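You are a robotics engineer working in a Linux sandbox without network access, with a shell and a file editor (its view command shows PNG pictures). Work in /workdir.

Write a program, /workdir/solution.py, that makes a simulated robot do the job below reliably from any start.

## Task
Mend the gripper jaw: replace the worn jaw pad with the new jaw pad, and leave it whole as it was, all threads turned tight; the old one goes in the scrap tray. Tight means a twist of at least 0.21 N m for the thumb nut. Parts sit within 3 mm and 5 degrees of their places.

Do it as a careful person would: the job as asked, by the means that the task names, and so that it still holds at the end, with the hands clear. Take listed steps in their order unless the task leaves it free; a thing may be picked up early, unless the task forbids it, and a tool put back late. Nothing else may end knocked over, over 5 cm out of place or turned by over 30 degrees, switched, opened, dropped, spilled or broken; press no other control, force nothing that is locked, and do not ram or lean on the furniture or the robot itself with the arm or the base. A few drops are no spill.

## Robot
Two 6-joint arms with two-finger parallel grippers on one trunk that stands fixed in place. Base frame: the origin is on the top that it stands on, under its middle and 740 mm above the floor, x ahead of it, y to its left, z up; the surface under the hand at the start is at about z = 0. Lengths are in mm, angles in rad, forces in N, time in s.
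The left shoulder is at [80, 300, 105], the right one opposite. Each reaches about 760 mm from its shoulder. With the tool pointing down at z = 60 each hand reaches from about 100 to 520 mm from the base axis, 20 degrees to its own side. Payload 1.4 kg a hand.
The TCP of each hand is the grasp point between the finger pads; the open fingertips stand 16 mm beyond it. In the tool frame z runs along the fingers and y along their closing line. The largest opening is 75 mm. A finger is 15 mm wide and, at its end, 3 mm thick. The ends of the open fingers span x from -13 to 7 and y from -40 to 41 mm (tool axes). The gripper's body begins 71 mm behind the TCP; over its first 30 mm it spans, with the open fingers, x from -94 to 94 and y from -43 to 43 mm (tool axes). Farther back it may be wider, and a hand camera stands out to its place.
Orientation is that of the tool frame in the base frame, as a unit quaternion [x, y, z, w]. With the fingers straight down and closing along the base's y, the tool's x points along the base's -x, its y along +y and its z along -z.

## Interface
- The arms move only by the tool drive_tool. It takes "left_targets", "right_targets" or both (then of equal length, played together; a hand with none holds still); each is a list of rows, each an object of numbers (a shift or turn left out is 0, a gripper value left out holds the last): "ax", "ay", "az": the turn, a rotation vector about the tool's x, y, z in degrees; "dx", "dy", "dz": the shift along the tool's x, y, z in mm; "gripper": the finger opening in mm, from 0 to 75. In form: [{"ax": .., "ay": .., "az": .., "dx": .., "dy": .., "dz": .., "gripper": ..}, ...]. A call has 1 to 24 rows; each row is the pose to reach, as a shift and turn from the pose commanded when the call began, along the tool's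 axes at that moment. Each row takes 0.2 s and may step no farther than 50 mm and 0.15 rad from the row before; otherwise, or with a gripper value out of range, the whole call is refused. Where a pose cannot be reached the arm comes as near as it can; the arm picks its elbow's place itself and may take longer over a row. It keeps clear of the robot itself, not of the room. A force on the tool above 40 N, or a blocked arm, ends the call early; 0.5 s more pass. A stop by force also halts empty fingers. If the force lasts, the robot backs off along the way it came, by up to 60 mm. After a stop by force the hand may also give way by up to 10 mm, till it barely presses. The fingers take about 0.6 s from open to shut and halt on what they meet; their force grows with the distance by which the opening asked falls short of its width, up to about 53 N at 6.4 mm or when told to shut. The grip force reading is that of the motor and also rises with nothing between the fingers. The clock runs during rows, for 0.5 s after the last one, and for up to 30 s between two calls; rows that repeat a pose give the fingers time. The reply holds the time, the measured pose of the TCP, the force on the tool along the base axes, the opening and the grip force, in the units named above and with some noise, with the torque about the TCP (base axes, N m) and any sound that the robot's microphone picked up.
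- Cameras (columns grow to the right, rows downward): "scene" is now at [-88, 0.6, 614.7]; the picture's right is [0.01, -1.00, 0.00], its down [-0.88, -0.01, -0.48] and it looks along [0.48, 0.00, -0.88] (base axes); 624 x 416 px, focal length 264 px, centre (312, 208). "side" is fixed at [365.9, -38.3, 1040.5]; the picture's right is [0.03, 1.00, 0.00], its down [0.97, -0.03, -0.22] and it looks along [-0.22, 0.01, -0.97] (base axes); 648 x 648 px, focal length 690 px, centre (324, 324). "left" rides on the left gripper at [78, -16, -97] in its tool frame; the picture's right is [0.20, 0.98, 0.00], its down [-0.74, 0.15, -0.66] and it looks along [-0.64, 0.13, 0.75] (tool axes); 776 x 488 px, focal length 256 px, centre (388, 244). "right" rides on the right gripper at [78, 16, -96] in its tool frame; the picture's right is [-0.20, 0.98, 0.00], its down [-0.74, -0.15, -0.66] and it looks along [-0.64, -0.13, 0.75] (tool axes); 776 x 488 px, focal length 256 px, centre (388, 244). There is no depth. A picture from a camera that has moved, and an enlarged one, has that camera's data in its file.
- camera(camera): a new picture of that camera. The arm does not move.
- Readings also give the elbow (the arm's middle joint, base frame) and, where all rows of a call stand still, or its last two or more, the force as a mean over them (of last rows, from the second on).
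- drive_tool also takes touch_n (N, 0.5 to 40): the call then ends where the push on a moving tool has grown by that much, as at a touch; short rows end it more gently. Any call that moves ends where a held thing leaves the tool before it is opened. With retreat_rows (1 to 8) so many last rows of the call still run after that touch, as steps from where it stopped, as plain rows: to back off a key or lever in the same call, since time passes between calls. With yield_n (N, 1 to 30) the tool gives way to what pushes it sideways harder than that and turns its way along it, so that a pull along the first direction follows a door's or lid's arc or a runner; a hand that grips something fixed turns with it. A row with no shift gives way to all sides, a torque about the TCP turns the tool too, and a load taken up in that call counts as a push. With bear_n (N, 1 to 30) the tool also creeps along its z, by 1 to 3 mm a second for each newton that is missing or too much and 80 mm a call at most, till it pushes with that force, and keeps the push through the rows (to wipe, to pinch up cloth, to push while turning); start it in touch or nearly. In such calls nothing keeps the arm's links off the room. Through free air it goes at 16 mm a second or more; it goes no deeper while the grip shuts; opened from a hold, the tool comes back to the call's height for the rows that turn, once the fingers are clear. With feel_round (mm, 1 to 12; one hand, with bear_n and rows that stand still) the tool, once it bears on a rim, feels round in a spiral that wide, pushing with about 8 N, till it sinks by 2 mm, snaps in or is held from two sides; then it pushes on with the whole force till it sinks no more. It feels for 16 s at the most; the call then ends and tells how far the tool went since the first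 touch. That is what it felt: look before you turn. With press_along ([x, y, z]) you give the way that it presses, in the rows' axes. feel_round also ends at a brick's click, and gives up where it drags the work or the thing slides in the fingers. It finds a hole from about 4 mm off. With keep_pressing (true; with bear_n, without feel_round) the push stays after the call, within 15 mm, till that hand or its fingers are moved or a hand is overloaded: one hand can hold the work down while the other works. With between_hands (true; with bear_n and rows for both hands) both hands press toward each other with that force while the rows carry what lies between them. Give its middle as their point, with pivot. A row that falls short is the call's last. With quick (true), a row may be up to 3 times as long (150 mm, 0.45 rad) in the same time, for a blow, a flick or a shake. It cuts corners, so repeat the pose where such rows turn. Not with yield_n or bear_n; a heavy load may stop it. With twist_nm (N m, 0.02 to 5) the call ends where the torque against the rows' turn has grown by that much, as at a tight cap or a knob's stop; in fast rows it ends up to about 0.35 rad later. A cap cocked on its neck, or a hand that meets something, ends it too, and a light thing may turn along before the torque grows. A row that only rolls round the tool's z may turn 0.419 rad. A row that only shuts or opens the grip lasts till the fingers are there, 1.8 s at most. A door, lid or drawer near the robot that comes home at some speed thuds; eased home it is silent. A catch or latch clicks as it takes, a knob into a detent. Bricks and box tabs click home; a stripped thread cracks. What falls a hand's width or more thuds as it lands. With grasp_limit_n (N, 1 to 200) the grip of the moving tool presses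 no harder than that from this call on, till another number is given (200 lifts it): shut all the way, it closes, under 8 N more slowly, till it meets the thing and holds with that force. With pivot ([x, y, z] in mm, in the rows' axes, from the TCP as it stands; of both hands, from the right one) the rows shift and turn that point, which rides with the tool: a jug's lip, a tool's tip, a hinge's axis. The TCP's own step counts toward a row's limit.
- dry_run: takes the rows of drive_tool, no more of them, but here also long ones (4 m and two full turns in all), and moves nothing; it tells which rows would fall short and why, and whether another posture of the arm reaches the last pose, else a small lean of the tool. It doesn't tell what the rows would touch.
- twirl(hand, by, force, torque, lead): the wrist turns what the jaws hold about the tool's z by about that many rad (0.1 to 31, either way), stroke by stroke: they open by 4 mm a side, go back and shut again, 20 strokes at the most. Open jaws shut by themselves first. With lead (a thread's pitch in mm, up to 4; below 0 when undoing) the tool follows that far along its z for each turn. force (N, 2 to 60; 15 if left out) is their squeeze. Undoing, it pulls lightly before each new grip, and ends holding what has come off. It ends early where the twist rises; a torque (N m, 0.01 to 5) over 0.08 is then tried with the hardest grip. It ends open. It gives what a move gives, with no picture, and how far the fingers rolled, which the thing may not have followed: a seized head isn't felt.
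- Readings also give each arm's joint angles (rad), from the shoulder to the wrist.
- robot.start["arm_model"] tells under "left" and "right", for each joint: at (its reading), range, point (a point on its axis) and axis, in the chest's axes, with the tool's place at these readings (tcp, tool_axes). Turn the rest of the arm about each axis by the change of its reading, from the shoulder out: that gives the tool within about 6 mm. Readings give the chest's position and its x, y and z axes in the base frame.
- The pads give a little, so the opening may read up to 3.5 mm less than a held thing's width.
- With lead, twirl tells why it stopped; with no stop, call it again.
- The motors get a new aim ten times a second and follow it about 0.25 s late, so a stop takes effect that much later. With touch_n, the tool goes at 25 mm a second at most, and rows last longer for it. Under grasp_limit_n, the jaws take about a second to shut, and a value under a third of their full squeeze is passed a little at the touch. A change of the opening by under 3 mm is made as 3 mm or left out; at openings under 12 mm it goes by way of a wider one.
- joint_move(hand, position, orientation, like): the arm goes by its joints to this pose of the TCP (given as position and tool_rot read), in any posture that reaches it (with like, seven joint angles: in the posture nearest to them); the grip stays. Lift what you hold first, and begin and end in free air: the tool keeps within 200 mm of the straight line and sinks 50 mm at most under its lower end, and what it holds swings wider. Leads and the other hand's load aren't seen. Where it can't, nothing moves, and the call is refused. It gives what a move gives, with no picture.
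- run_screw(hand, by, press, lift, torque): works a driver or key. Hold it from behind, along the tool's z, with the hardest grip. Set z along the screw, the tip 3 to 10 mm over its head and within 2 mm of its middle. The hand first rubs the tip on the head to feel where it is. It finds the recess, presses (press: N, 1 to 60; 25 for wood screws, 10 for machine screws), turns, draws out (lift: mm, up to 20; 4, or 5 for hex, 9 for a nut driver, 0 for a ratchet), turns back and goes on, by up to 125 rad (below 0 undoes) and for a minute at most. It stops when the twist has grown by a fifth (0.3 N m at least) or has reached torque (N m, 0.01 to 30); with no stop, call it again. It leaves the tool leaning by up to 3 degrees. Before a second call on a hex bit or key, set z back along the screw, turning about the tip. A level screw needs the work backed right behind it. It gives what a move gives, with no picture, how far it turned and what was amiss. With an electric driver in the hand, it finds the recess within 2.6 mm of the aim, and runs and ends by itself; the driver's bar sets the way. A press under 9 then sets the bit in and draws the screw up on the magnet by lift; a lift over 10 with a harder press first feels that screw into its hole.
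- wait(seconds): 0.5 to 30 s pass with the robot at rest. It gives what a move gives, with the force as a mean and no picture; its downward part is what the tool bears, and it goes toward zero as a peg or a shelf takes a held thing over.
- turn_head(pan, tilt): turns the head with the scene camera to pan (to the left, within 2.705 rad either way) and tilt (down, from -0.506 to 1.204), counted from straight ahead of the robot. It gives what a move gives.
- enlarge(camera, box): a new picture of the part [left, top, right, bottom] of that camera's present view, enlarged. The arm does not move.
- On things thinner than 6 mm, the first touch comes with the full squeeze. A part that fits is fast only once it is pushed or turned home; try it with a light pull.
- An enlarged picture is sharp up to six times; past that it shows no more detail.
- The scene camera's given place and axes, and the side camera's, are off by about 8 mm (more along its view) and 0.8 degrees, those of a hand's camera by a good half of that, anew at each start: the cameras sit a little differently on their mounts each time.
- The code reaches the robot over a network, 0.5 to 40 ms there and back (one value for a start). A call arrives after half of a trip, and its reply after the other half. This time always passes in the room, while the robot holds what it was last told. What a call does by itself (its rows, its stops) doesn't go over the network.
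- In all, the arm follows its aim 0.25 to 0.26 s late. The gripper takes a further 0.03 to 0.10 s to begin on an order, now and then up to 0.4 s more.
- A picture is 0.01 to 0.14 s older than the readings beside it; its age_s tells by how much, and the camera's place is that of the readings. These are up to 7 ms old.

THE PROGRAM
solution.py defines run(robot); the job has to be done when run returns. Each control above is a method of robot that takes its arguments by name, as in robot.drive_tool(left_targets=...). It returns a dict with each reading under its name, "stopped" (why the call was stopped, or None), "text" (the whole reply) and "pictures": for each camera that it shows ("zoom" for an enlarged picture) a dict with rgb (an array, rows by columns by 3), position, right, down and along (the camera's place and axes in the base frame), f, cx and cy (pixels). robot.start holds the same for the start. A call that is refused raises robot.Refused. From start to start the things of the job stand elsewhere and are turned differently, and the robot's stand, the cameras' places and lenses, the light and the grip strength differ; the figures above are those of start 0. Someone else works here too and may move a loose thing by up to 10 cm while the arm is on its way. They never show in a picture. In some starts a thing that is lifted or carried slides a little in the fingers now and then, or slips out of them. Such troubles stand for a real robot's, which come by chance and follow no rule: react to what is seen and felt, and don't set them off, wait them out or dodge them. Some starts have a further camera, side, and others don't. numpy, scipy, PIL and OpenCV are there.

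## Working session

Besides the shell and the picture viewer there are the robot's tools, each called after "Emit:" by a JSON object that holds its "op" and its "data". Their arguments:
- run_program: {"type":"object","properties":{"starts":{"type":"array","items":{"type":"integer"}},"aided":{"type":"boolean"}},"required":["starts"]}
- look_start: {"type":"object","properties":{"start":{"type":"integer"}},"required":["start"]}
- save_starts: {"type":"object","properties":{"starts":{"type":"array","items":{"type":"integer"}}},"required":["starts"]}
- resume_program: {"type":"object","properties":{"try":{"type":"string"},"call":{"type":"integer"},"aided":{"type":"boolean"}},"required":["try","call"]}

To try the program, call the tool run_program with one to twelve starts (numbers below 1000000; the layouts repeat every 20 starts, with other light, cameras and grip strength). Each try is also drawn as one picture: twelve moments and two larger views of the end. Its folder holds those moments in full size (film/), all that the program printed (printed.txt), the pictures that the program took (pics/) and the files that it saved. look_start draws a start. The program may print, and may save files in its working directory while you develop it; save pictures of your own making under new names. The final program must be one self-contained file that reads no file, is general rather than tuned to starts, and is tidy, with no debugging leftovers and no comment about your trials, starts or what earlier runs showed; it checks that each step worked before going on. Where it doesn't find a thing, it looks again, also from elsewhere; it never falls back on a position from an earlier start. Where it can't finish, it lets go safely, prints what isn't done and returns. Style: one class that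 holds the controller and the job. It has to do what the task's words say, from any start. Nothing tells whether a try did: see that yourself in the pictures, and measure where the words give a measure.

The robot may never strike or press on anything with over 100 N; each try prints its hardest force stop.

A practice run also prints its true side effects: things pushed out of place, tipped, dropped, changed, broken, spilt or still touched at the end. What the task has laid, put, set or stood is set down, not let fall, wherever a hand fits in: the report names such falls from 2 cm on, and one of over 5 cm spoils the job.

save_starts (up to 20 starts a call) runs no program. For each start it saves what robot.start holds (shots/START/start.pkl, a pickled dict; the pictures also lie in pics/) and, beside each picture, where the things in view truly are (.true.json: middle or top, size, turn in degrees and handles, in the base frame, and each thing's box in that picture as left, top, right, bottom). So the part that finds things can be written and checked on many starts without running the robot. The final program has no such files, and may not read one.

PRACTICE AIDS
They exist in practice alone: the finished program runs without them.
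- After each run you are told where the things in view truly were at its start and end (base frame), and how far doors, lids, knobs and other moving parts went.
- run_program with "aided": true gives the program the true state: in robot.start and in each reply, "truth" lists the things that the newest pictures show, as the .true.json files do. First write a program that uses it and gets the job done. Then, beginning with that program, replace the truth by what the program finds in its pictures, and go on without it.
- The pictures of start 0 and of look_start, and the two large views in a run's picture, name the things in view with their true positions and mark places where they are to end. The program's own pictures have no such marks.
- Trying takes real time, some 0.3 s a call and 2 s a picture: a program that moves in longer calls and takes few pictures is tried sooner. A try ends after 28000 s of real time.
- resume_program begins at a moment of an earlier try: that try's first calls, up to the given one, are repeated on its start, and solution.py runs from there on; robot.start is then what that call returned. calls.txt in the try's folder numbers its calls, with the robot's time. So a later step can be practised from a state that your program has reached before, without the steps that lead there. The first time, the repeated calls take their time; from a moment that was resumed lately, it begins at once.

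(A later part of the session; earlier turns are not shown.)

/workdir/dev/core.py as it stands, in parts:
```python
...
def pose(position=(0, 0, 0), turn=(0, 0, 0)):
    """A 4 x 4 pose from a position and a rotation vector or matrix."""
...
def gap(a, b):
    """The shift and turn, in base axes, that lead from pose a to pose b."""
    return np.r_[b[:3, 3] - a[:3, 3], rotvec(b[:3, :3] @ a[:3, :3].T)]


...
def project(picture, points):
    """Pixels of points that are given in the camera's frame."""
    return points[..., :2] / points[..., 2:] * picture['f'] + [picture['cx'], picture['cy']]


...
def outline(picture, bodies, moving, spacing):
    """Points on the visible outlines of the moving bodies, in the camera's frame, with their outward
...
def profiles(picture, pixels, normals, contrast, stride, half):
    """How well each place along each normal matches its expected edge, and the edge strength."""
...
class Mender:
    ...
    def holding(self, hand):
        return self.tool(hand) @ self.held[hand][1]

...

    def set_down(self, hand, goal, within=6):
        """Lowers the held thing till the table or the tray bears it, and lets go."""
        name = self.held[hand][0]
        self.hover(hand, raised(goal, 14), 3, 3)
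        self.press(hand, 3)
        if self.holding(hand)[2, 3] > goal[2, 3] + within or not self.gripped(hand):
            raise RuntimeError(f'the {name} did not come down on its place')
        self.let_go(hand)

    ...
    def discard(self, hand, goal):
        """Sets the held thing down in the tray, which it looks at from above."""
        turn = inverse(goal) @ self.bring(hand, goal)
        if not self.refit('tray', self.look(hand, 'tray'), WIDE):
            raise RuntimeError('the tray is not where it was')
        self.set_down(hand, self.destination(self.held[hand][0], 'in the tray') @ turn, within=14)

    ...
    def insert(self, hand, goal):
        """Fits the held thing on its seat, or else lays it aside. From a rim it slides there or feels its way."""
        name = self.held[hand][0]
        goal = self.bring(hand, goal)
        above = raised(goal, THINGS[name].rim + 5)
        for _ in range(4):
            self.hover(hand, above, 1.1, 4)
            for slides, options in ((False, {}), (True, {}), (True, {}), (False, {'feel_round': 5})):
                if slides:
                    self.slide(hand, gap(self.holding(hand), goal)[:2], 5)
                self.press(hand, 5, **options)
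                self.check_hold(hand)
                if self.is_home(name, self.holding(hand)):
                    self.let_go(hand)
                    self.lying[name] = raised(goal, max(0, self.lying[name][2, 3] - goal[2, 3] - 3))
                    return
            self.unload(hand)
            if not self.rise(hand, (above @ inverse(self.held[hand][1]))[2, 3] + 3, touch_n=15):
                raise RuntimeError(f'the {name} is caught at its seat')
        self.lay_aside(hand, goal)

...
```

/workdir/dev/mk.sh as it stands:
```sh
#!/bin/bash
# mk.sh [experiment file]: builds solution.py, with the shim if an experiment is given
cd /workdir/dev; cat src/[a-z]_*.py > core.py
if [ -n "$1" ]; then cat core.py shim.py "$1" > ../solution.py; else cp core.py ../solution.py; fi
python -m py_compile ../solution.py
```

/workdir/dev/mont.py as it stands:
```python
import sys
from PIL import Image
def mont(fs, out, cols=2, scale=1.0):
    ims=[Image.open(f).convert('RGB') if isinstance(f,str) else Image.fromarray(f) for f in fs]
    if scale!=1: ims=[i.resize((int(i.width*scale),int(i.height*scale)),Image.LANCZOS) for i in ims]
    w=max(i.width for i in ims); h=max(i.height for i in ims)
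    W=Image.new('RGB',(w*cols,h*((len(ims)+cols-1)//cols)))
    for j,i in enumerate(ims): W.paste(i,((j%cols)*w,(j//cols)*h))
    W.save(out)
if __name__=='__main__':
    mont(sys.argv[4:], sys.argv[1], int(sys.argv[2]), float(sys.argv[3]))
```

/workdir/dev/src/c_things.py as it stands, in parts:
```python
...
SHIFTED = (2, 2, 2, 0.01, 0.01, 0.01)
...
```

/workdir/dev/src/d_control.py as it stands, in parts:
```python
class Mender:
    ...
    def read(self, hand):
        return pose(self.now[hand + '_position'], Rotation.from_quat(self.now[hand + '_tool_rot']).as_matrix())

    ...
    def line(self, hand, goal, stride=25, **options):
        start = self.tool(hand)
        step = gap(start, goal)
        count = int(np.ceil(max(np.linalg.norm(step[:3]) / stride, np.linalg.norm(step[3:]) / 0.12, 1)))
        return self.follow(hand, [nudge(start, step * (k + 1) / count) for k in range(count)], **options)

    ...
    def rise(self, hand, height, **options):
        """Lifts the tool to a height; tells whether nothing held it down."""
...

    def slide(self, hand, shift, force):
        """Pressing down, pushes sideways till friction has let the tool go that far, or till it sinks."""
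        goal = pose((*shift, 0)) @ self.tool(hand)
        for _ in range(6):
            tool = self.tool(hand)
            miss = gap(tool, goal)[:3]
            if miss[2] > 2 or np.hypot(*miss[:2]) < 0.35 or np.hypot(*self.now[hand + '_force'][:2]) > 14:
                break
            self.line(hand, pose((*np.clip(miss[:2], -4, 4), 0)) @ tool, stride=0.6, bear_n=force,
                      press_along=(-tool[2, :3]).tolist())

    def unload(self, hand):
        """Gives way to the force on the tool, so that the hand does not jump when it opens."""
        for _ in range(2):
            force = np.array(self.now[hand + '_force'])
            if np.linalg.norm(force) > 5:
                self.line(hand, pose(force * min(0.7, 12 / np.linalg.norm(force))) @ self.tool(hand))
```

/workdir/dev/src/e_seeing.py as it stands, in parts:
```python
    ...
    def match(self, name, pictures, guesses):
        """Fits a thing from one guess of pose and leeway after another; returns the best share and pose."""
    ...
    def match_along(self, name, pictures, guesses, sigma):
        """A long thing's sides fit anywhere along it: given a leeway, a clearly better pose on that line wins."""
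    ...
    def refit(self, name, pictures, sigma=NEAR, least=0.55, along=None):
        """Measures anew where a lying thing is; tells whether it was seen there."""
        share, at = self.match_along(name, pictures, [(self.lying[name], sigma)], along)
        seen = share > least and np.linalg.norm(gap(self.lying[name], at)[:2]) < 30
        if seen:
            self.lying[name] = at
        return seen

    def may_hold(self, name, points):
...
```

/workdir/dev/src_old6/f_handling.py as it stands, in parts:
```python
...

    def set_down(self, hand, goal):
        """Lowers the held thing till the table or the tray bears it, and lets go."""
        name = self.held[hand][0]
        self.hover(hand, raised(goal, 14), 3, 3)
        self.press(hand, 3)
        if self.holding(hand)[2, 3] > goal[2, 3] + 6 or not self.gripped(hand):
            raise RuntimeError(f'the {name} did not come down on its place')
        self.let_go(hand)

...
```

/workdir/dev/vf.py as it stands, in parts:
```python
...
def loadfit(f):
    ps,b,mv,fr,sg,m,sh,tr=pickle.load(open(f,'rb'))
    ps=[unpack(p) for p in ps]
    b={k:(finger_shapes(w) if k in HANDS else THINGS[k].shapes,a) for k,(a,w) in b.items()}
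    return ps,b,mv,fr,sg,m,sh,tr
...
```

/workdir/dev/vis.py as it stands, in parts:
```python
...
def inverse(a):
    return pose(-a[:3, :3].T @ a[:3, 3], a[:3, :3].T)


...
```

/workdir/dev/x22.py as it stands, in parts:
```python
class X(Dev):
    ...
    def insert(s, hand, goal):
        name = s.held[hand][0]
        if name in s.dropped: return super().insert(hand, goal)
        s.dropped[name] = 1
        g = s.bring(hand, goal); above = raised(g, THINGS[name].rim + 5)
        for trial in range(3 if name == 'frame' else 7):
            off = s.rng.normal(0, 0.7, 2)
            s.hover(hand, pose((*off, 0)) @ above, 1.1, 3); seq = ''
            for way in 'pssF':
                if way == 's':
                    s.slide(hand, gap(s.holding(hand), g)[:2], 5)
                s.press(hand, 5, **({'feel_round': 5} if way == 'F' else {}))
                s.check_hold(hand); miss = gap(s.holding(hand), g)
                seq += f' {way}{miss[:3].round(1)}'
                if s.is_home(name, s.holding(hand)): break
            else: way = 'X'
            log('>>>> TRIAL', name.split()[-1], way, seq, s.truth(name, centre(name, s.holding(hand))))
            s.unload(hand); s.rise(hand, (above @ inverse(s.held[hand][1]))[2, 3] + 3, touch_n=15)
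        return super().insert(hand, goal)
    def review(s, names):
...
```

```bash
cd /workdir/dev; cat vf.py; ls ../runs/046_start440/ | grep "fit_0\(46\|49\|53\|56\|70\).*frame" | tr '\n' ' '; grep -h "match_along fit frame" ../runs/046_start440/log.txt | grep "^ *\[\(4[5-9]\|[56]\|7[01]\)[0-9]*:1\]" | cut -c1-170; python vf.py 046_start440 0.8 2 496:1 496:1r 496:1w 496:1wr
```

```text
"""vf.py RUN scale cols n[:k][w] ... : shows saved fits (zoom picture; w = whole) with outlines; r = raw"""
import sys,glob,pickle
from core import *
from mont import mont
np.set_printoptions(precision=2, suppress=True, linewidth=170)
def unpack(p):
    p=dict(p); p['rgb']=cv2.imdecode(p['rgb'],1); p['hands']={h:(finger_shapes(w),a) for h,(w,a) in p['hands'].items()}; return p
def loadfit(f):
    ps,b,mv,fr,sg,m,sh,tr=pickle.load(open(f,'rb'))
    ps=[unpack(p) for p in ps]
    b={k:(finger_shapes(w) if k in HANDS else THINGS[k].shapes,a) for k,(a,w) in b.items()}
    return ps,b,mv,fr,sg,m,sh,tr
def overlay(p,b,mv,col=(0,255,0)):
    im=p['rgb'].copy(); X,n,c=outline(p,b,mv,5)
    for u in project(p,X): cv2.circle(im,tuple(((u-.5)*16).astype(int)),12,col,-1,cv2.LINE_AA,4)
    return im
if __name__=='__main__':
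    run=sys.argv[1]; ims=[]
    for a in sys.argv[4:]:
        r=run
        if '/' in a: r,a=a.split('/')
        t=a.rstrip('wr'); n,k=(t.split(':')+['*'])[:2]
        f=sorted(glob.glob(f'/workdir/runs/{r}/fit_{int(n):04d}_{k}_*'))[-1]
        ps,b,mv,fr,sg,m,sh,tr=loadfit(f); b={k:(s,m@x if k in mv else x) for k,(s,x) in b.items()}
        p=ps[0] if 'w' in a else ps[-1]
        im=p['rgb'].copy() if 'r' in a else overlay(p,b,mv)
        cv2.putText(im,f.split('/')[-1][4:-4]+' %.2f'%sh,(5,18),0,.6,(255,255,0),2); ims.append(im)
    mont(ims,'/tmp/a.png',int(sys.argv[3]),float(sys.argv[2]))
fit_0460_1_frame.pkl fit_0460_2_frame.pkl fit_0460_3_frame.pkl fit_0460_4_frame.pkl fit_0460_5_frame.pkl fit_0496_1_frame.pkl fit_0496_2_frame.pkl fit_0496_3_frame.pkl fit_0496_4_frame.pkl fit_0496_5_frame.pkl fit_0564_1_frame.pkl fit_0564_2_frame.pkl fit_0564_3_frame.pkl fit_0564_4_frame.pkl fit_0564_5_frame.pkl fit_0700_1_frame.pkl fit_0700_2_frame.pkl fit_0700_3_frame.pkl fit_0700_4_frame.pkl fit_0700_5_frame.pkl fit_0704_2_frame.pkl fit_0704_3_frame.pkl fit_0704_4_frame.pkl fit_0704_5_frame.pkl fit_0704_6_frame.pkl fit_0707_2_frame.pkl fit_0707_3_frame.pkl fit_0707_4_frame.pkl fit_0707_5_frame.pkl fit_0707_6_frame.pkl       [460:1] match_along fit frame share 0.51 moved [-4.35 -6.77  4.62] [-0.76 -0.36 -0.29] centre [197.49 -20.17  26.45] tilt 42 [-38.51   0.79] yaw 0.2 
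      [496:1] match_along fit frame share 0.53 moved [-2.85 -0.12  3.56] [ 2.02 -1.2   1.44] centre [199.38 -13.56  24.71] tilt 42 [-38.02  -2.51] yaw -0.5 
      [529:1] match_along fit frame share 0.42 moved [-3.27 -5.05  3.76] [-1.07 -0.55 -0.67] centre [199.1  -18.38  24.41] tilt 41 [-37.35   1.45] yaw 0.2 
      [564:1] match_along fit frame share 0.53 moved [-2.77 -0.16  3.24] [ 2.17 -1.2   1.47] centre [199.47 -13.57  24.25] tilt 41 [-37.72  -2.52] yaw -0.4 
      [599:1] match_along fit frame share 0.46 moved [-4.79  2.84  5.72] [ 0.19 -1.   -0.02] centre [197.67 -10.53  26.27] tilt 41 [-37.82   0.  ] yaw -0.2 
      [634:1] match_along fit frame share 0.39 moved [-5.25 -2.55  6.35] [-0.71 -0.43 -0.48] centre [197.22 -15.94  26.9 ] tilt 41 [-37.5    0.92] yaw 0.1 
      [667:1] match_along fit frame share 0.40 moved [-3.99 -5.82  4.72] [-0.98 -0.38 -0.67] centre [198.33 -19.24  25.31] tilt 41 [-37.39   1.23] yaw 0.1 
      [700:1] match_along fit frame share 0.75 moved [ 0.85  3.27 -3.36] [0.89 0.19 0.05] centre [203.15 -10.21  17.64] tilt 40 [-36.84  -0.71] yaw -0.7 
      [717:1] match_along fit frame share 0.97 moved [ 0.46 -1.22 -0.27] [-0.03  0.01  0.17] centre [202.37 -18.45  93.51] tilt 38 [-35.57   1.61] yaw 2.4 
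```

View /tmp/a.png

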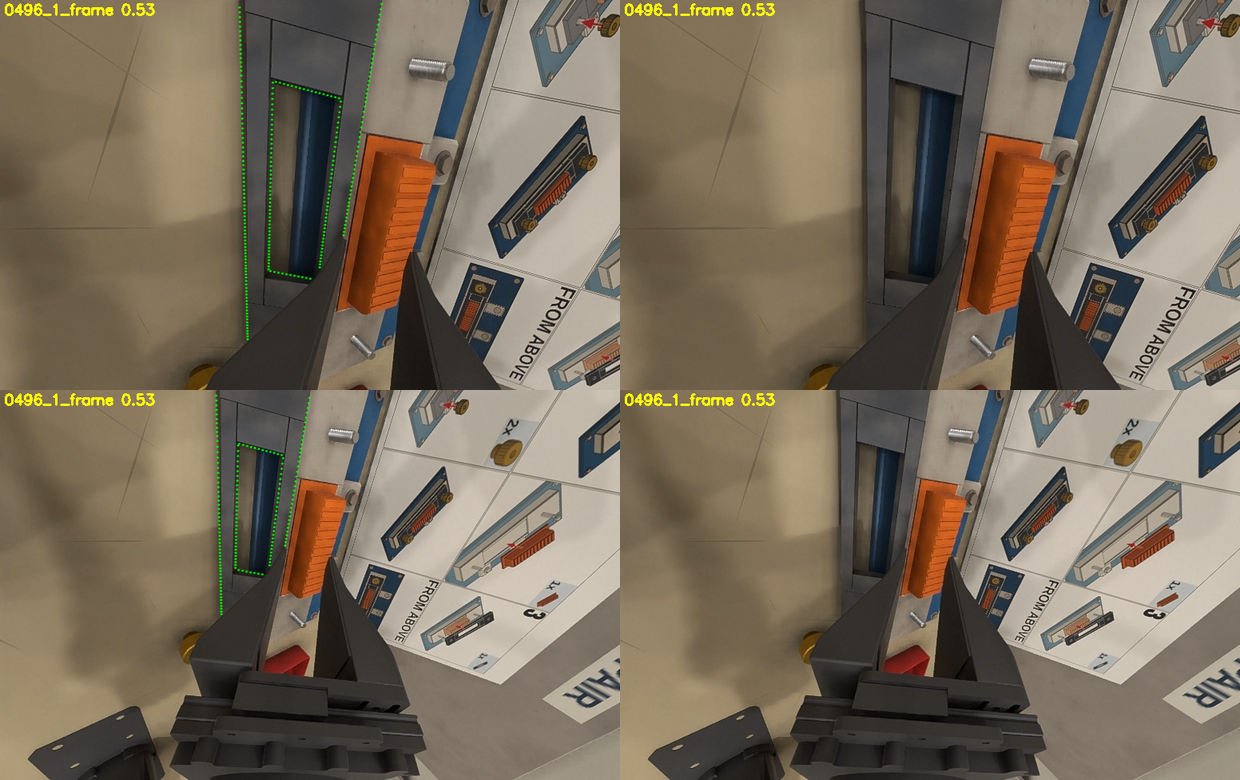

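```bash
cd /workdir/dev; cat > pts.py <<'E'
import sys,glob
from vf import *
run=sys.argv[1]; ims=[]
for a in sys.argv[2:]:
    n,k=a.split(':'); f=sorted(glob.glob(f'/workdir/runs/{run}/fit_{int(n):04d}_{k}_*'))[-1]
    ps,b,mv,fr,sg,m,sh,tr=loadfit(f)
    b={k:(s,m@x if k in mv else x) for k,(s,x) in b.items()}; p=ps[-1]
    X,nm,c=outline(p,b,mv,5); px=project(p,X); ma,st=profiles(p,px,nm,c,1,6); im=p['rgb'].copy()
    for u,q in zip(px,ma): cv2.circle(im,tuple(((u-.5)*16).astype(int)),24,(0,255,0) if q[4:9].max()>0.15 else (255,255,0) if q.max()>0.15 else (255,0,0),-1,cv2.LINE_AA,4)
    ims.append(im)
mont(ims,'/tmp/a.png',2,0.8)
E
python pts.py 046_start440 496:1 634:1 700:1 460:1
```

```text
(no output)
```

View /tmp/a.png

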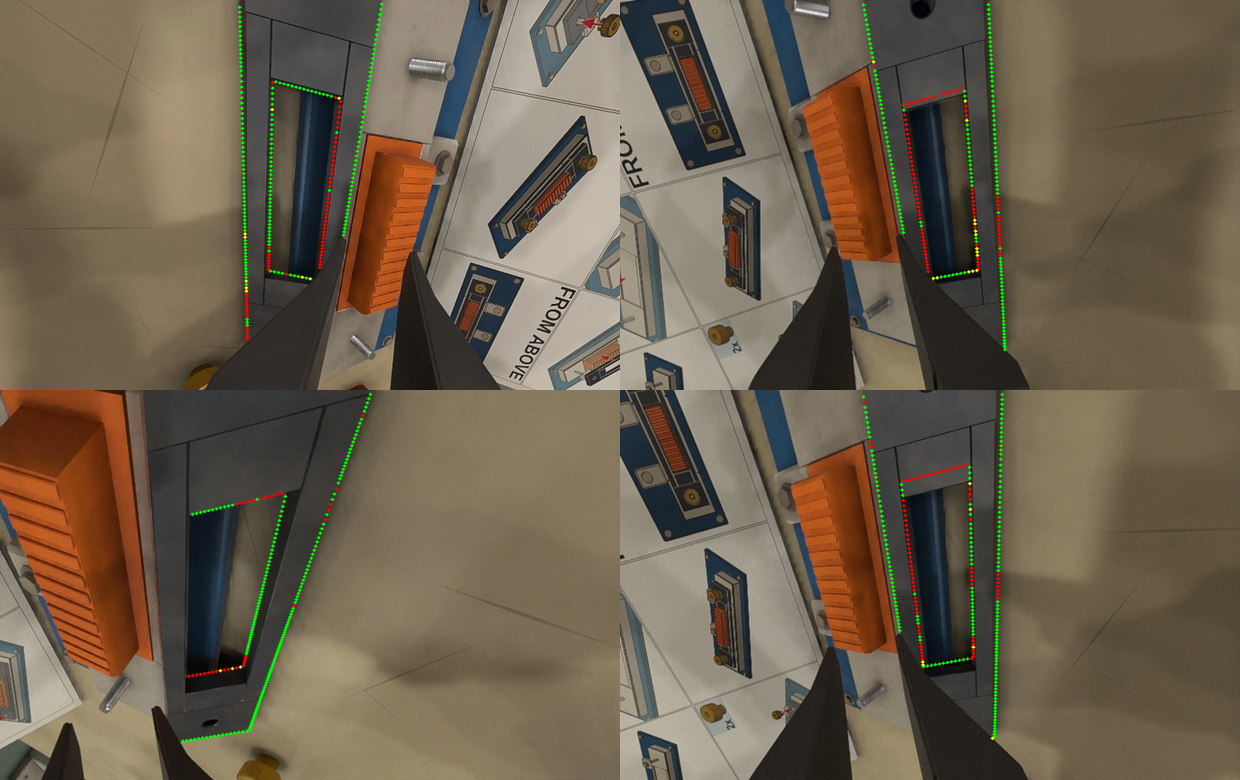

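```bash
cd /workdir/dev; python - <<'E'
def sub(f,a,b):
    s=open('src/'+f).read(); assert s.count(a)==1,(f,a,s.count(a)); open('src/'+f,'w').write(s.replace(a,b))
sub('e_seeing.py','''        """Measures anew where a lying thing is; tells whether it was seen there."""
        share, at = self.match_along(name, pictures, [(self.lying[name], sigma)], along)
''','''        """Measures anew where a lying thing is; tells whether it was seen there.

        Once a try has failed and the thing was sought anew, a faint outline at that place will do."""
        share, at = self.match_along(name, pictures, [(self.lying[name], sigma)], along)
        if share <= least and along and self.tries:
            least, (share, at) = 0.3, self.match(name, pictures, [(self.lying[name], SHIFTED)])
''')
E
cd ../runs; awk '/^71[4-9] /{f=1} /#### move frame home at call 751/{f=0} f' 046_start440/log.txt | grep -v "fit fixture\|fit tray\|:[3-6]\]" | sed 's/press_along[^]]*]//; s/match_along fit//; s/moved.*centre//; s/ M \[[^]]*\]//' | cut -c1-200; grep '#### ' 046_start438/log.txt | cut -c5- | tr '\n' ';'
```

```text
714 t958 rise<take<move r x3 {'touch_n': 20} at [213.09 -19.55  99.35] yaw -72 sl 45 F [1.0, -0.6, -3.8] w 9.9 
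715 t959 rise<take<move r x1 {'touch_n': 20} at [213.75 -19.32 113.73] yaw -72 sl 45 F [-0.9, 0.8, -2.9] w 9.9 
      [717:1]  frame share 0.97  [202.37 -18.45  93.51] tilt 38 [-35.57   1.61] yaw 2.4 
718 dry_run every row is in reach
719 t961 cruise<bring<bring r x6  at [181.8   -1.07  96.14] yaw -90 sl 29 F [-0.5, 1.0, 0.8] w 9.9 
      [721:1]  frame share 0.82  [161.37  -0.52  87.51] tilt 2 [-1.49 -0.48] yaw -0.5 
722 t964 line<settle<hover r x3 {'touch_n': 15} at [182.45  -1.21  27.41] yaw -90 sl 28 F [0.1, -0.4, -0.9] w 9.9 
      [724:1]  frame share 0.72  [160.24   0.49  21.83] tilt 1 [0.33 0.4 ] yaw -0.3 
      [724:2]  frame share 0.72  [160.24   0.5   21.83] tilt 1 [0.33 0.4 ] yaw -0.3 
725 t967 press<set_down<lay_aside r x7 {'bear_n': 3, '} at [182.22   1.99  21.35] yaw -90 sl 29 F [-1.1, -1.3, 2.4] w 9.9 
726 t968 press<set_down<lay_aside r x7 {'bear_n': 3, '} at [182.49   3.57  21.16] yaw -90 sl 29 F [-0.3, -0.6, 3.9] w 9.9 
!!!! mishap frame the frame did not come down on its place
#### mishap at call 726
727 t972 rise<draw_back<recover r x3 {'touch_n': 15} at [180.19  -1.01  76.  ] yaw -91 sl 28 F [-1.1, -1.3, -3.3] w 9.9 
728 t973 rise<draw_back<recover r x1 {'touch_n': 15} at [181.7   -1.    88.28] yaw -91 sl 28 F [-1.4, -2.5, -5.1] w 9.9 
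729 t978 cruise<rest<draw_back r x23  at [ 266.1  -399.56  130.37] yaw 158 sl 6 F [-3.0, 4.5, -5.2] w 9.6 
730 t980 cruise<rest<draw_back r x6  at [ 197.82 -465.37  116.01] yaw 130 sl 1 F [1.6, -0.3, 0.2] w 9.6 
>>>> review ['tray'] unseen []
#### move frame home at call 732
      [734:2]  frame share 0.94  [ 211.38 -449.07  103.41] tilt 27 [ 16.92 -20.08] yaw -139.8 
735 dry_run every row is in reach
736 t981 rise<cruise<bring r x1  at [ 198.11 -464.59  135.17] yaw 130 sl 0 F [-3.0, 3.2, -5.3] w 9.6 
737 t982 rise<cruise<bring r x1  at [ 198.96 -466.24  139.59] yaw 130 sl 0 F [-1.2, 2.0, -2.2] w 9.6 
738 t987 cruise<bring<bring r x24  at [180.6  -78.73 140.83] yaw -101 sl 22 F [-1.0, -2.7, -4.2] w 9.3 
739 t989 cruise<bring<bring r x5  at [182.02  -0.95  93.6 ] yaw -90 sl 28 F [-0.1, -0.5, 0.1] w 9.3 
      [741:1]  frame share 0.86  [163.75   2.28  70.83] tilt 1 [ 0.15 -0.55] yaw -0.1 
742 t992 line<settle<hover r x3 {'touch_n': 15} at [180.97  -2.34  41.37] yaw -90 sl 28 F [0.6, -1.1, -0.3] w 9.3 
      [744:2]  frame share 0.76  [158.35   1.97  22.05] tilt 1 [ 0.25 -0.58] yaw -0.2 
745 t994 press<set_down<lay_aside r x7 {'bear_n': 3, '} at [178.54  -0.33  33.02] yaw -90 sl 28 F [0.8, -1.1, 0.7] w 9.3 
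746 t996 press<set_down<lay_aside r x7 {'bear_n': 3, '} at [179.28   1.72  31.96] yaw -90 sl 29 F [-0.4, -0.8, 4.5] w 9.3 
747 t997 grip<release<let_go r x1 {'grasp_limit_n': 200, 'g': 27} at [178.28   1.62  29.58] yaw -90 sl 29 F [1.4, -0.1, 1.2] w 27.3 
748 t998 rise<move<move r x2  at [180.27   2.42  55.35] yaw -90 sl 29 F [1.4, 3.8, -0.4] w 27.3 
749 t998 rise<move<move r x1  at [180.51   2.19  59.1 ] yaw -90 sl 29 F [0.2, 0.6, -3.9] w 27.3 
      [751:1]  frame share 0.79  [161.15   4.58   9.56] tilt 1 [-0.39  0.88] yaw -0.3 
 move left nut on the table at call 41; move right nut on the table at call 161; move frame on the table at call 288; move worn pad in the tray at call 327; move new pad home at call 360; move new pad home at call 424; move frame home at call 472; move left nut home at call 522; turn left nut run down at call 680; move right nut home at call 776; turn right nut run down at call 824; turn right nut snug at call 918; turn left nut tight at call 974; turn right nut tight at call 991;
```

```bash
cd /workdir/runs; awk '/#### move left nut home at call 522/{f=1;next} /####/{f=0} f' 046_start438/log.txt | grep -v "fit fixture\|fit tray\|:[2-6]\]" | awk '/press<insert/{f=1} f' | grep -v 'line<slide\|line<settle<hover' | sed 's/press_along[^]]*]//; s/match_along fit//; s/moved.*centre//; s/ M \[[^]]*\]//; s/{.bear_n.: 5, .*} at/ at/' | cut -c1-150 | head -64; grep "nut_height\|match_along fit left nut" 046_start438/log.txt | awk -F'[][]' '$2+0>684' | head -3 | cut -c1-180
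```

```text
564 t720 press<insert<move l x7  at [257.36  60.78  73.35] yaw 121 sl 1 F [2.2, -2.5, 4.8] w 26.5 
565 t722 press<insert<move l x7  at [257.34  60.9   73.16] yaw 121 sl 1 F [1.7, -0.6, 4.8] w 26.5 
      [567:1]  left nut share 0.76  [257.03  61.74  66.82] tilt 2 [-0.45  1.68] yaw 30.5 
572 t728 press<insert<move l x7  at [258.    61.87  73.4 ] yaw 121 sl 1 F [0.9, -0.6, 6.4] w 26.5 
      [574:1]  left nut share 0.77  [257.11  61.99  66.94] tilt 2 [-0.38  1.84] yaw 30.5 
581 t736 press<insert<move l x7  at [257.82  61.85  73.68] yaw 121 sl 1 F [-1.9, 1.4, 6.9] w 26.5 
      [583:1]  left nut share 0.78  [257.33  62.1   66.99] tilt 2 [-0.34  1.97] yaw 30.5 
584 t752 press<insert<move l x7  at [255.22  61.82  73.66] yaw 120 sl 2 F [1.4, -2.9, 7.4] w 26.5 the left tool went since the first touch: [-1.2, -0.
      [586:1]  left nut share 0.80  [256.43  61.75  67.03] tilt 5 [-3.43  3.23] yaw 30.3 
587 t754 line<unload<insert l x1  at [255.92  62.07  74.28] yaw 120 sl 1 F [-1.3, 1.3, 2.6] w 26.5 
588 t754 rise<insert<move l x1 {'touch_n': 15} at [252.83  66.72  76.32] yaw 120 sl 1 F [-1.5, 2.4, -1.4] w 26.5 
589 t755 rise<insert<move l x1 {'touch_n': 15} at [252.47  66.07  81.2 ] yaw 120 sl 2 F [2.4, -3.0, -0.3] w 26.5 
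      [591:1]  left nut share 0.78  [253.52  65.92  73.28] tilt 2 [-1.77  1.36] yaw 30.5 
      [597:1]  left nut share 0.80  [256.64  60.69  71.46] tilt 1 [ 0.45 -0.27] yaw 30.1 
      [600:1]  left nut share 0.81  [257.2   61.14  71.41] tilt 0 [0.33 0.11] yaw 30.0 
      [604:1]  left nut share 0.81  [258.22  61.8   71.68] tilt 0 [0.34 0.25] yaw 30.1 
605 t763 press<insert<move l x7  at [259.14  59.82  73.2 ] yaw 120 sl 3 F [1.4, -2.1, 4.9] w 26.5 
606 t765 press<insert<move l x7  at [259.24  59.92  73.11] yaw 120 sl 3 F [1.9, -3.9, 6.3] w 26.5 
      [608:1]  left nut share 0.82  [258.76  61.33  66.71] tilt 0 [0.19 0.35] yaw 30.0 
614 t771 press<insert<move l x7  at [258.41  60.92  73.36] yaw 120 sl 2 F [1.6, -1.2, 6.1] w 26.5 
      [616:1]  left nut share 0.82  [258.55  61.66  66.88] tilt 1 [-0.17  0.78] yaw 30.0 
621 t776 press<insert<move l x7  at [258.49  61.18  73.77] yaw 120 sl 2 F [2.6, -2.3, 6.8] w 26.5 
      [623:1]  left nut share 0.82  [258.53  61.84  66.87] tilt 1 [-0.32  1.08] yaw 30.0 
624 t793 press<insert<move l x7  at [256.73  62.1   73.42] yaw 120 sl 1 F [1.1, -5.0, 8.8] w 26.5 the left tool went since the first touch: [-2.5, -0.
      [626:1]  left nut share 0.82  [256.24  61.94  66.92] tilt 2 [-1.04  1.75] yaw 29.9 
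627 t794 line<unload<insert l x1  at [255.24  62.37  74.69] yaw 120 sl 2 F [-1.4, 0.4, -0.5] w 26.5 
628 t795 rise<insert<move l x1 {'touch_n': 15} at [255.06  64.24  77.69] yaw 120 sl 3 F [-0.2, 0.2, -1.2] w 26.5 
629 t796 rise<insert<move l x1 {'touch_n': 15} at [254.49  64.4   81.09] yaw 120 sl 3 F [-1.2, 0.5, -1.1] w 26.5 
      [631:1]  left nut share 0.84  [255.26  64.61  73.4 ] tilt 0 [0.06 0.27] yaw 30.1 
      [635:1]  left nut share 0.82  [258.23  61.21  71.85] tilt 0 [0.21 0.02] yaw 30.0 
636 t800 press<insert<move l x7  at [258.68  60.88  73.32] yaw 120 sl 3 F [1.4, -1.2, 4.6] w 26.5 
637 t801 press<insert<move l x7  at [258.68  60.78  73.22] yaw 120 sl 3 F [2.2, -2.4, 6.2] w 26.5 
      [639:1]  left nut share 0.83  [258.21  62.22  66.86] tilt 0 [0.1  0.05] yaw 30.0 
646 t808 press<insert<move l x7  at [258.3   61.44  73.28] yaw 120 sl 3 F [0.4, 0.2, 7.1] w 26.5 
      [648:1]  left nut share 0.84  [258.23  62.33  66.9 ] tilt 0 [0.08 0.16] yaw 30.0 
654 t814 press<insert<move l x7  at [258.22  61.15  73.34] yaw 120 sl 3 F [-1.3, 0.9, 6.7] w 26.5 
      [656:1]  left nut share 0.84  [258.2   62.16  66.92] tilt 0 [ 0.15 -0.13] yaw 30.0 
657 t831 press<insert<move l x7  at [257.59  62.57  73.99] yaw 120 sl 2 F [1.5, -3.2, 8.5] w 26.5 the left tool went since the first touch: [-1.1, -0.
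      [659:1]  left nut share 0.85  [257.47  62.17  67.16] tilt 2 [-2.16  1.24] yaw 29.9 
660 t832 line<unload<insert l x1  at [256.8  62.4  74.2] yaw 120 sl 2 F [-1.0, 0.9, 2.8] w 26.5 
661 t833 rise<insert<move l x1 {'touch_n': 15} at [253.11  66.75  76.63] yaw 120 sl 3 F [-4.1, 4.4, -4.2] w 26.5 
662 t834 rise<insert<move l x1 {'touch_n': 15} at [254.34  66.42  80.02] yaw 120 sl 3 F [-1.8, 1.2, -1.7] w 26.5 
      [664:1]  left nut share 0.84  [254.71  66.92  72.96] tilt 1 [-0.24 -0.79] yaw 30.1 
      [670:1]  left nut share 0.86  [257.98  61.02  72.16] tilt 0 [ 0.24 -0.04] yaw 30.1 
671 t839 press<insert<move l x7  at [259.24  59.61  67.73] yaw 120 sl 2 F [-0.5, -1.1, 3.1] w 26.5 
672 t841 press<insert<move l x7  at [259.23  59.62  67.64] yaw 120 sl 2 F [0.9, -2.7, 6.2] w 26.5 
      [674:1]  left nut share 0.87  [258.75  61.05  61.49] tilt 0 [-0.01  0.04] yaw 30.0 
675 t842 line<unload<let_go l x1  at [258.79  60.27  67.98] yaw 120 sl 3 F [-2.2, 1.8, 0.7] w 26.5 
676 t843 grip<release<let_go l x1 {'grasp_limit_n': 200, 'g': 44} at [258.28  59.68  66.17] yaw 120 sl 3 F [-1.1, 1.9, 0.7] w 44.4 
677 t844 rise<move<move l x2  at [259.68  59.93  89.6 ] yaw 120 sl 4 F [-1.0, -0.3, -1.4] w 44.4 
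678 t844 rise<move<move l x1  at [259.63  60.16  96.29] yaw 120 sl 4 F [0.2, 0.4, -1.5] w 44.4 
      [680:1]  left nut share 0.76  [258.49  61.23  61.37] tilt 0 [ 0.21 -0.29] yaw 29.5 
      [685:1] match_along fit left nut share 0.76 moved [0.15 0.54 0.45] [-0.12  0.12 -0.  ] centre [258.31  62.09  61.82] tilt 0 [0.12 0.12] yaw 0.3 
      [689:1] match_along fit left nut share 0.77 moved [-0.    0.76 -0.15] [-0.44  0.42 -0.  ] centre [258.13  62.27  61.67] tilt 1 [0.42 0.44] yaw 0.3 
      [695:1] match_along fit left nut share 0.85 moved [ 0.03  0.86 -0.59] [-0.59  0.32 -0.  ] centre [258.18  62.36  61.09] tilt 1 [0.32 0.59] yaw 0.3 
```

```bash
cd /workdir/dev; python - <<'E'
import re
def sub(f,a,b):
    s=open(f).read(); assert s.count(a)==1,(f,a,s.count(a)); open(f,'w').write(s.replace(a,b))
s=open('src/d_control.py').read()
a=s.index('    def slide('); b=s.index('    def unload(')
s=s[:a]+'''    def slide(self, hand, shift):
        """Pressing down lightly, pushes sideways till friction has let the tool go that far, or till it sinks."""
        start, way = self.tool(hand), shift / np.linalg.norm(shift)
        for _ in range(10):
            tool = self.tool(hand)
            gone = gap(start, tool)[:3]
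            if gone[2] < -2 or (gone[:2] - shift) @ way > 0.3 or np.hypot(*self.now[hand + '_force'][:2]) > 14:
                break
            step = shift + 1.5 * way - gone[:2]
            self.line(hand, pose((*step * 2 / np.linalg.norm(step), 0)) @ tool, stride=0.6, bear_n=3,
                      press_along=(-tool[2, :3]).tolist())

'''+s[b:]
open('src/d_control.py','w').write(s)
sub('src/f_handling.py','gap(self.holding(hand), goal)[:2], 5)','gap(self.holding(hand), goal)[:2])')
sub('src/f_handling.py','def set_down(self, hand, goal, within=6):','def set_down(self, hand, goal):')
sub('src/f_handling.py','goal[2, 3] + within or','goal[2, 3] + 14 or')
sub('src/f_handling.py',"@ turn, within=14)","@ turn)")
sub('x22.py',"[:2], 5)","[:2])")
sub('x22.py',"s.unload(hand); s.rise(hand, (above @ inverse(s.held[hand][1]))[2, 3] + 3, touch_n=15)","s.unload(hand)\n            if not s.rise(hand, (above @ inverse(s.held[hand][1]))[2, 3] + 3, touch_n=15): raise RuntimeError('TEST CAUGHT')")
E
./mk.sh x22.py; awk 'length>120' core.py
```

```text
(no output)
```

Emit:
{"op": "run_program", "data": {"starts": [419,429,438,407,402,400], "aided": true}}

```text
start 419: the program ran to its end; ended at 1306 s after 1214 calls; force stops 0; side effects: none; picture: runs/047_start419/film.png
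truly, at the start (base frame, mm): new jaw pad middle [248.0, 248.0, 13.0], turned 133.0 degrees; clamp frame middle [250.0, -30.0, 38.0], turned -90.0 degrees; thumb nut middle [250.0, 60.0, 55.0], turned -90.0 degrees; thumb nut middle [250.0, -120.0, 55.0], turned -90.0 degrees; worn jaw pad middle [250.0, -30.0, 42.0], turned -90.0 degrees; jaw scrap top [260.0, -320.0, 4.0], turned -90.0 degrees; scrap tray middle [260.0, -320.0, 18.0], turned -90.0 degrees; marker pen middle [620.0, 440.0, 9.0], turned -75.0 degrees; leaflet middle [457.0, -24.0, 133.0], turned -93.0 degrees; folding rule middle [620.0, -510.0, 17.0], turned -97.0 degrees
truly, at the end (base frame, mm): new jaw pad middle [250.0, -30.0, 42.0], turned 90.0 degrees; clamp frame middle [249.0, -31.0, 38.0], turned -90.0 degrees; thumb nut middle [250.0, 60.0, 62.0], turned 47.0 degrees; thumb nut middle [250.0, -120.0, 62.0], turned -68.0 degrees; worn jaw pad middle [261.0, -320.0, 17.0], turned 90.0 degrees; jaw scrap top [260.0, -320.0, 4.0], turned -90.0 degrees; scrap tray middle [260.0, -320.0, 18.0], turned -90.0 degrees; marker pen middle [620.0, 440.0, 9.0], turned -75.0 degrees
Mishap: TEST CAUGHT.

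start 429: the program ran to its end; ended at 1061 s after 1030 calls; force stops 0; side effects: none; picture: runs/047_start429/film.png
truly, at the start (base frame, mm): new jaw pad middle [189.0, 351.0, 13.0], turned 102.0 degrees; clamp frame middle [300.0, 120.0, 38.0], turned -90.0 degrees; thumb nut middle [300.0, 210.0, 55.0], turned -90.0 degrees; thumb nut middle [300.0, 30.0, 55.0], turned -90.0 degrees; worn jaw pad middle [300.0, 120.0, 42.0], turned -90.0 degrees; jaw scrap top [310.0, -170.0, 4.0], turned -90.0 degrees; scrap tray middle [310.0, -170.0, 18.0], turned -90.0 degrees; leaflet middle [588.0, 84.0, 133.0], turned -105.0 degrees; folding rule middle [670.0, -360.0, 17.0], turned -97.0 degrees; marker pen middle [670.0, 590.0, 9.0], turned -75.0 degrees
truly, at the end (base frame, mm): new jaw pad middle [301.0, 120.0, 42.0], turned -90.0 degrees; clamp frame middle [301.0, 120.0, 38.0], turned -90.0 degrees; thumb nut middle [300.0, 210.0, 62.0], turned -43.0 degrees; thumb nut middle [300.0, 30.0, 62.0], turned 44.0 degrees; worn jaw pad middle [312.0, -174.0, 17.0], turned -90.0 degrees; jaw scrap top [310.0, -170.0, 4.0], turned -90.0 degrees; scrap tray middle [310.0, -170.0, 18.0], turned -90.0 degrees

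start 438: the program ran to its end; ended at 1096 s after 1032 calls; force stops 0; side effects: none; picture: runs/047_start438/film.png
truly, at the start (base frame, mm): new jaw pad middle [276.0, 300.0, 13.0], turned -38.0 degrees; clamp frame middle [250.0, -30.0, 38.0], turned -90.0 degrees; thumb nut middle [250.0, 60.0, 55.0], turned -90.0 degrees; thumb nut middle [250.0, -120.0, 55.0], turned -90.0 degrees; worn jaw pad middle [250.0, -30.0, 42.0], turned -90.0 degrees; jaw scrap top [260.0, -320.0, 4.0], turned -90.0 degrees; scrap tray middle [260.0, -320.0, 18.0], turned -90.0 degrees; marker pen middle [620.0, 440.0, 9.0], turned -75.0 degrees; leaflet middle [579.0, 46.0, 133.0], turned -91.0 degrees; folding rule middle [620.0, -510.0, 17.0], turned -97.0 degrees
truly, at the end (base frame, mm): new jaw pad middle [250.0, -30.0, 42.0], turned -90.0 degrees; clamp frame middle [249.0, -30.0, 38.0], turned -90.0 degrees; thumb nut middle [250.0, 60.0, 62.0], turned -6.0 degrees; thumb nut middle [250.0, -120.0, 62.0], turned -105.0 degrees; worn jaw pad middle [261.0, -319.0, 17.0], turned 90.0 degrees; jaw scrap top [260.0, -320.0, 4.0], turned -90.0 degrees; scrap tray middle [260.0, -320.0, 18.0], turned -90.0 degrees; marker pen middle [620.0, 440.0, 9.0], turned -75.0 degrees; folding rule middle [620.0, -510.0, 17.0], turned -97.0 degrees

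start 407: the program ran to its end; ended at 1148 s after 1043 calls; force stops 0; side effects: none; picture: runs/047_start407/film.png
truly, at the start (base frame, mm): new jaw pad middle [212.0, 393.0, 13.0], turned -170.0 degrees; clamp frame middle [200.0, 70.0, 38.0], turned -90.0 degrees; thumb nut middle [200.0, 160.0, 55.0], turned -90.0 degrees; thumb nut middle [200.0, -20.0, 55.0], turned -90.0 degrees; worn jaw pad middle [200.0, 70.0, 42.0], turned -90.0 degrees; jaw scrap top [210.0, -220.0, 4.0], turned -90.0 degrees; leaflet middle [505.0, 121.0, 133.0], turned -82.0 degrees; folding rule middle [570.0, -410.0, 17.0], turned -97.0 degrees; scrap tray middle [210.0, -220.0, 18.0], turned -90.0 degrees; marker pen middle [570.0, 540.0, 9.0], turned -75.0 degrees
truly, at the end (base frame, mm): new jaw pad middle [200.0, 70.0, 42.0], turned 90.0 degrees; clamp frame middle [200.0, 71.0, 38.0], turned -90.0 degrees; thumb nut middle [200.0, 160.0, 62.0], turned 44.0 degrees; thumb nut middle [200.0, -20.0, 62.0], turned -37.0 degrees; worn jaw pad middle [211.0, -222.0, 17.0], turned -90.0 degrees; jaw scrap top [210.0, -220.0, 4.0], turned -90.0 degrees; scrap tray middle [210.0, -220.0, 18.0], turned -90.0 degrees; marker pen middle [570.0, 540.0, 9.0], turned -75.0 degrees; folding rule middle [570.0, -410.0, 17.0], turned -97.0 degrees
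Mishap: TEST CAUGHT.

start 402: the program ran to its end; ended at 1330 s after 1184 calls; force stops 0; side effects: none; picture: runs/047_start402/film.png
truly, at the start (base frame, mm): new jaw pad middle [259.0, 240.0, 13.0], turned 96.0 degrees; clamp frame middle [250.0, -30.0, 38.0], turned -90.0 degrees; thumb nut middle [250.0, 60.0, 55.0], turned -90.0 degrees; thumb nut middle [250.0, -120.0, 55.0], turned -90.0 degrees; worn jaw pad middle [250.0, -30.0, 42.0], turned -90.0 degrees; jaw scrap top [260.0, -320.0, 4.0], turned -90.0 degrees; scrap tray middle [260.0, -320.0, 18.0], turned -90.0 degrees; leaflet middle [571.0, -144.0, 133.0], turned -84.0 degrees; marker pen middle [620.0, 440.0, 9.0], turned -75.0 degrees; folding rule middle [620.0, -510.0, 17.0], turned -97.0 degrees
truly, at the end (base frame, mm): new jaw pad middle [250.0, -30.0, 42.0], turned 90.0 degrees; clamp frame middle [250.0, -31.0, 38.0], turned -90.0 degrees; thumb nut middle [250.0, 60.0, 62.0], turned -128.0 degrees; thumb nut middle [250.0, -120.0, 62.0], turned 75.0 degrees; worn jaw pad middle [263.0, -318.0, 17.0], turned 89.0 degrees; jaw scrap top [262.0, -319.0, 4.0], turned -90.0 degrees; scrap tray middle [262.0, -319.0, 18.0], turned -90.0 degrees; folding rule middle [620.0, -510.0, 17.0], turned -97.0 degrees; marker pen middle [620.0, 440.0, 9.0], turned -75.0 degrees

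start 400: the program ran to its end; ended at 1157 s after 1083 calls; force stops 0; side effects: none; picture: runs/047_start400/film.png
truly, at the start (base frame, mm): new jaw pad middle [252.0, 298.0, 13.0], turned -57.0 degrees; clamp frame middle [250.0, -30.0, 38.0], turned -90.0 degrees; thumb nut middle [250.0, 60.0, 55.0], turned -90.0 degrees; thumb nut middle [250.0, -120.0, 55.0], turned -90.0 degrees; worn jaw pad middle [250.0, -30.0, 42.0], turned -90.0 degrees; jaw scrap top [260.0, -320.0, 4.0], turned -90.0 degrees; scrap tray middle [260.0, -320.0, 18.0], turned -90.0 degrees; marker pen middle [620.0, 440.0, 9.0], turned -75.0 degrees; leaflet middle [455.0, 8.0, 133.0], turned -86.0 degrees; folding rule middle [620.0, -510.0, 17.0], turned -97.0 degrees
truly, at the end (base frame, mm): new jaw pad middle [251.0, -30.0, 42.0], turned -90.0 degrees; clamp frame middle [250.0, -29.0, 38.0], turned -90.0 degrees; thumb nut middle [250.0, 60.0, 62.0], turned -67.0 degrees; thumb nut middle [250.0, -120.0, 62.0], turned -44.0 degrees; worn jaw pad middle [261.0, -320.0, 17.0], turned 90.0 degrees; jaw scrap top [260.0, -320.0, 4.0], turned -90.0 degrees; scrap tray middle [260.0, -320.0, 18.0], turned -90.0 degrees; folding rule middle [620.0, -510.0, 17.0], turned -97.0 degrees; marker pen middle [620.0, 440.0, 9.0], turned -75.0 degrees
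Mishap: the worn pad has slipped out of the fingers.
Mishap: TEST CAUGHT.
```

```bash
cd /workdir/runs; cat 047_*/log.txt | grep TRIAL | awk '{n=gsub(/ s\[/,"&"); print $3,$4,n}' | sort | uniq -c; for f in 047_*/log.txt; do echo $f; grep 'TRIAL\|!!!!' $f | grep -v 'TRIAL [a-z]* [ps] ' | cut -c12-190 | sed 's/  */ /g'; done
```

```text
     14 frame p 0
      3 frame s 1
      1 frame s 2
      1 nut F 2
      1 nut X 2
     49 nut p 0
     19 nut s 1
     14 nut s 2
      2 pad F 2
      1 pad X 2
     26 pad p 0
     10 pad s 1
      3 pad s 2
047_start400/log.txt
 worn pad the worn pad has slipped out of the fingers
 left nut TEST CAUGHT
047_start402/log.txt
pad X p[-1.8 2. -1.9] s[-0.9 0. -4. ] s[-0.3 -0.6 -4.6] F[-0.1 -0.7 -7.1] TRUE ([249.0, -28.0, 48.0], 90.0, 6)
nut X p[ 0.5 -1.7 -11.8] s[ -0.1 1.5 -12. ] s[ 0.1 1.5 -12.2] F[ 2.7 0.2 -12.5] TRUE ([247.0, -120.0, 68.0], -15.0, 4)
nut F p[ -0.8 1.6 -12. ] s[ -0.4 1.1 -12.3] s[ 0.7 -0.3 -12.4] F[-0.2 -0.6 -6.7] TRUE ([250.0, -120.0, 62.0], -15.0, 0)
047_start407/log.txt
pad F p[ 0.7 -2.8 -5.6] s[ 0.6 -3.1 -3.7] s[-0.7 -0.2 -3.9] F[-1.6 -0.1 -1.4] TRUE ([202.0, 70.0, 42.0], 90.0, 0)
 right nut TEST CAUGHT
047_start419/log.txt
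pad F p[-0.8 -2. -4. ] s[-1. -3.1 -2.4] s[-1. 0.8 -3.3] F[-1.5 -0.9 -1.8] TRUE ([252.0, -31.0, 42.0], 90.0, 1)
 right nut TEST CAUGHT
047_start429/log.txt
047_start438/log.txt
```

```bash
cd /workdir/runs; for s in 433 434 437; do echo $s; grep 'tighten\|>>>> drag\|#### turn' 046_start$s/log.txt | awk '/#### turn right nut snug/{f=1} f' | grep -v "grip_nut\|fit" | sed 's/.* yaw \([-0-9]*\) .* M \[[^,]*, [^,]*, \([^]]*\)\] w \([0-9.]*\).*/\1:\2/; s/np.float64//g; s/at call.*//' | tr '\n' ' ' | cut -c1-1200; echo; done
```

```text
433
#### turn right nut snug  -56:0.13 -60:0.24 -65:0.26 -70:0.26 -75:0.28 -80:0.28 -85:0.27 -90:0.26 -95:0.22 -101:0.14 -105:0.27 -110:0.25 -115:0.26 -119:0.28 -125:0.31 -127:0.26 -130:0.3 -132:0.37 -134:0.35 -137:0.34 -139:0.34 -142:0.31 -144:0.29 -147:0.29 -149:0.34 -152:0.32 -154:0.33 -157:0.32 -159:0.34 -162:0.37 -164:0.35 -167:0.33 -169:0.38 -172:0.32 -174:0.33 -176:0.39 -179:0.39 179:0.35 176:0.38 173:0.33 172:0.43 168:0.04 >>>> drag {'left': (0.1), 'right': (0.08)} #### turn left nut tight  -138:0.3 -143:0.19 -148:0.22 -151:0.52 -154:0.07 >>>> drag {'left': (0.1), 'right': (0.08)} #### turn right nut tight  -55:0.26 -61:0.12 -65:0.27 -69:0.4 -71:0.42 -74:0.39 -75:0.59 -79:0.09 >>>> drag {'left': (0.1), 'right': (0.08)} 

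434
#### turn right nut snug  -44:0.18 -48:0.23 -53:0.27 -58:0.22 -63:0.26 -67:0.24 -72:0.25 -78:0.26 -82:0.19 -87:0.26 -92:0.25 -97:0.29 -102:0.26 -107:0.29 -112:0.26 -117:0.29 -122:0.32 -124:0.31 -127:0.28 -129:0.33 -132:0.35 -134:0.34 -137:0.34 -139:0.31 -142:0.33 -144:0.38 -147:0.31 -149:0.4 -151:0.35 -154:0.39 -156:0.37 -159:0.39 -161:0.38 -164:0.41 -166:0.4 -169:0.4 -172:0.39 -173:0.4 -176:0.41 -179:0.4 179:0.42 177:0.62 174:0.04 >>>> drag {'left': (0.07), 'right': (0.09)} #### turn left nut tight  -125:0.34 -127:0.25 -130:0.26 -133:0.14 -135:0.29 -136:0.39 -138:0.53 -141:0.11 >>>> drag {'left': (0.07), 'right': (0.09)} #### turn right nut tight  -41:0.44 -43:0.07 >>>> drag {'left': (0.07), 'right': (0.09)} 

437
#### turn right nut snug  -42:0.27 -48:0.19 -52:0.2 -57:0.27 -62:0.26 -67:0.22 -72:0.24 -77:0.21 -81:0.28 -87:0.23 -91:0.18 -96:0.26 -102:0.27 -106:0.28 -111:0.29 -114:0.29 -116:0.27 -118:0.28 -121:0.31 -124:0.28 -126:0.33 -129:0.29 -131:0.28 -133:0.32 -136:0.37 -138:0.33 -141:0.31 -143:0.33 -146:0.29 -148:0.33 -151:0.34 -153:0.33 -156:0.37 -158:0.33 -160:0.35 -163:0.35 -165:0.35 -168:0.33 -171:0.36 -173:0.3 -175:0.36 -178:0.39 180:0.32 177:0.35 175:0.41 172:0.41 170:0.39 167:0.41 164:0.38 162:0.35 158:0.28 156:0.2 153:0.1 151:0.27 149:0.34 147:0.48 144:0.08 >>>> drag {'left': (0.06), 'right': (0.07500000000000001)} #### turn left nut tight  -124:0.35 -127:0.21 -130:0.12 -132:0.18 -134:0.3 -135:0.4 -137:0.57 -141:0.05 >>>> drag {'left': (0.06), 'right': (0.07500000000000001)} #### turn right nut tight  -40:0.51 -43:0.08 >>>> drag {'left': (0.06), 'right': (0.07500000000000001)} 
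```

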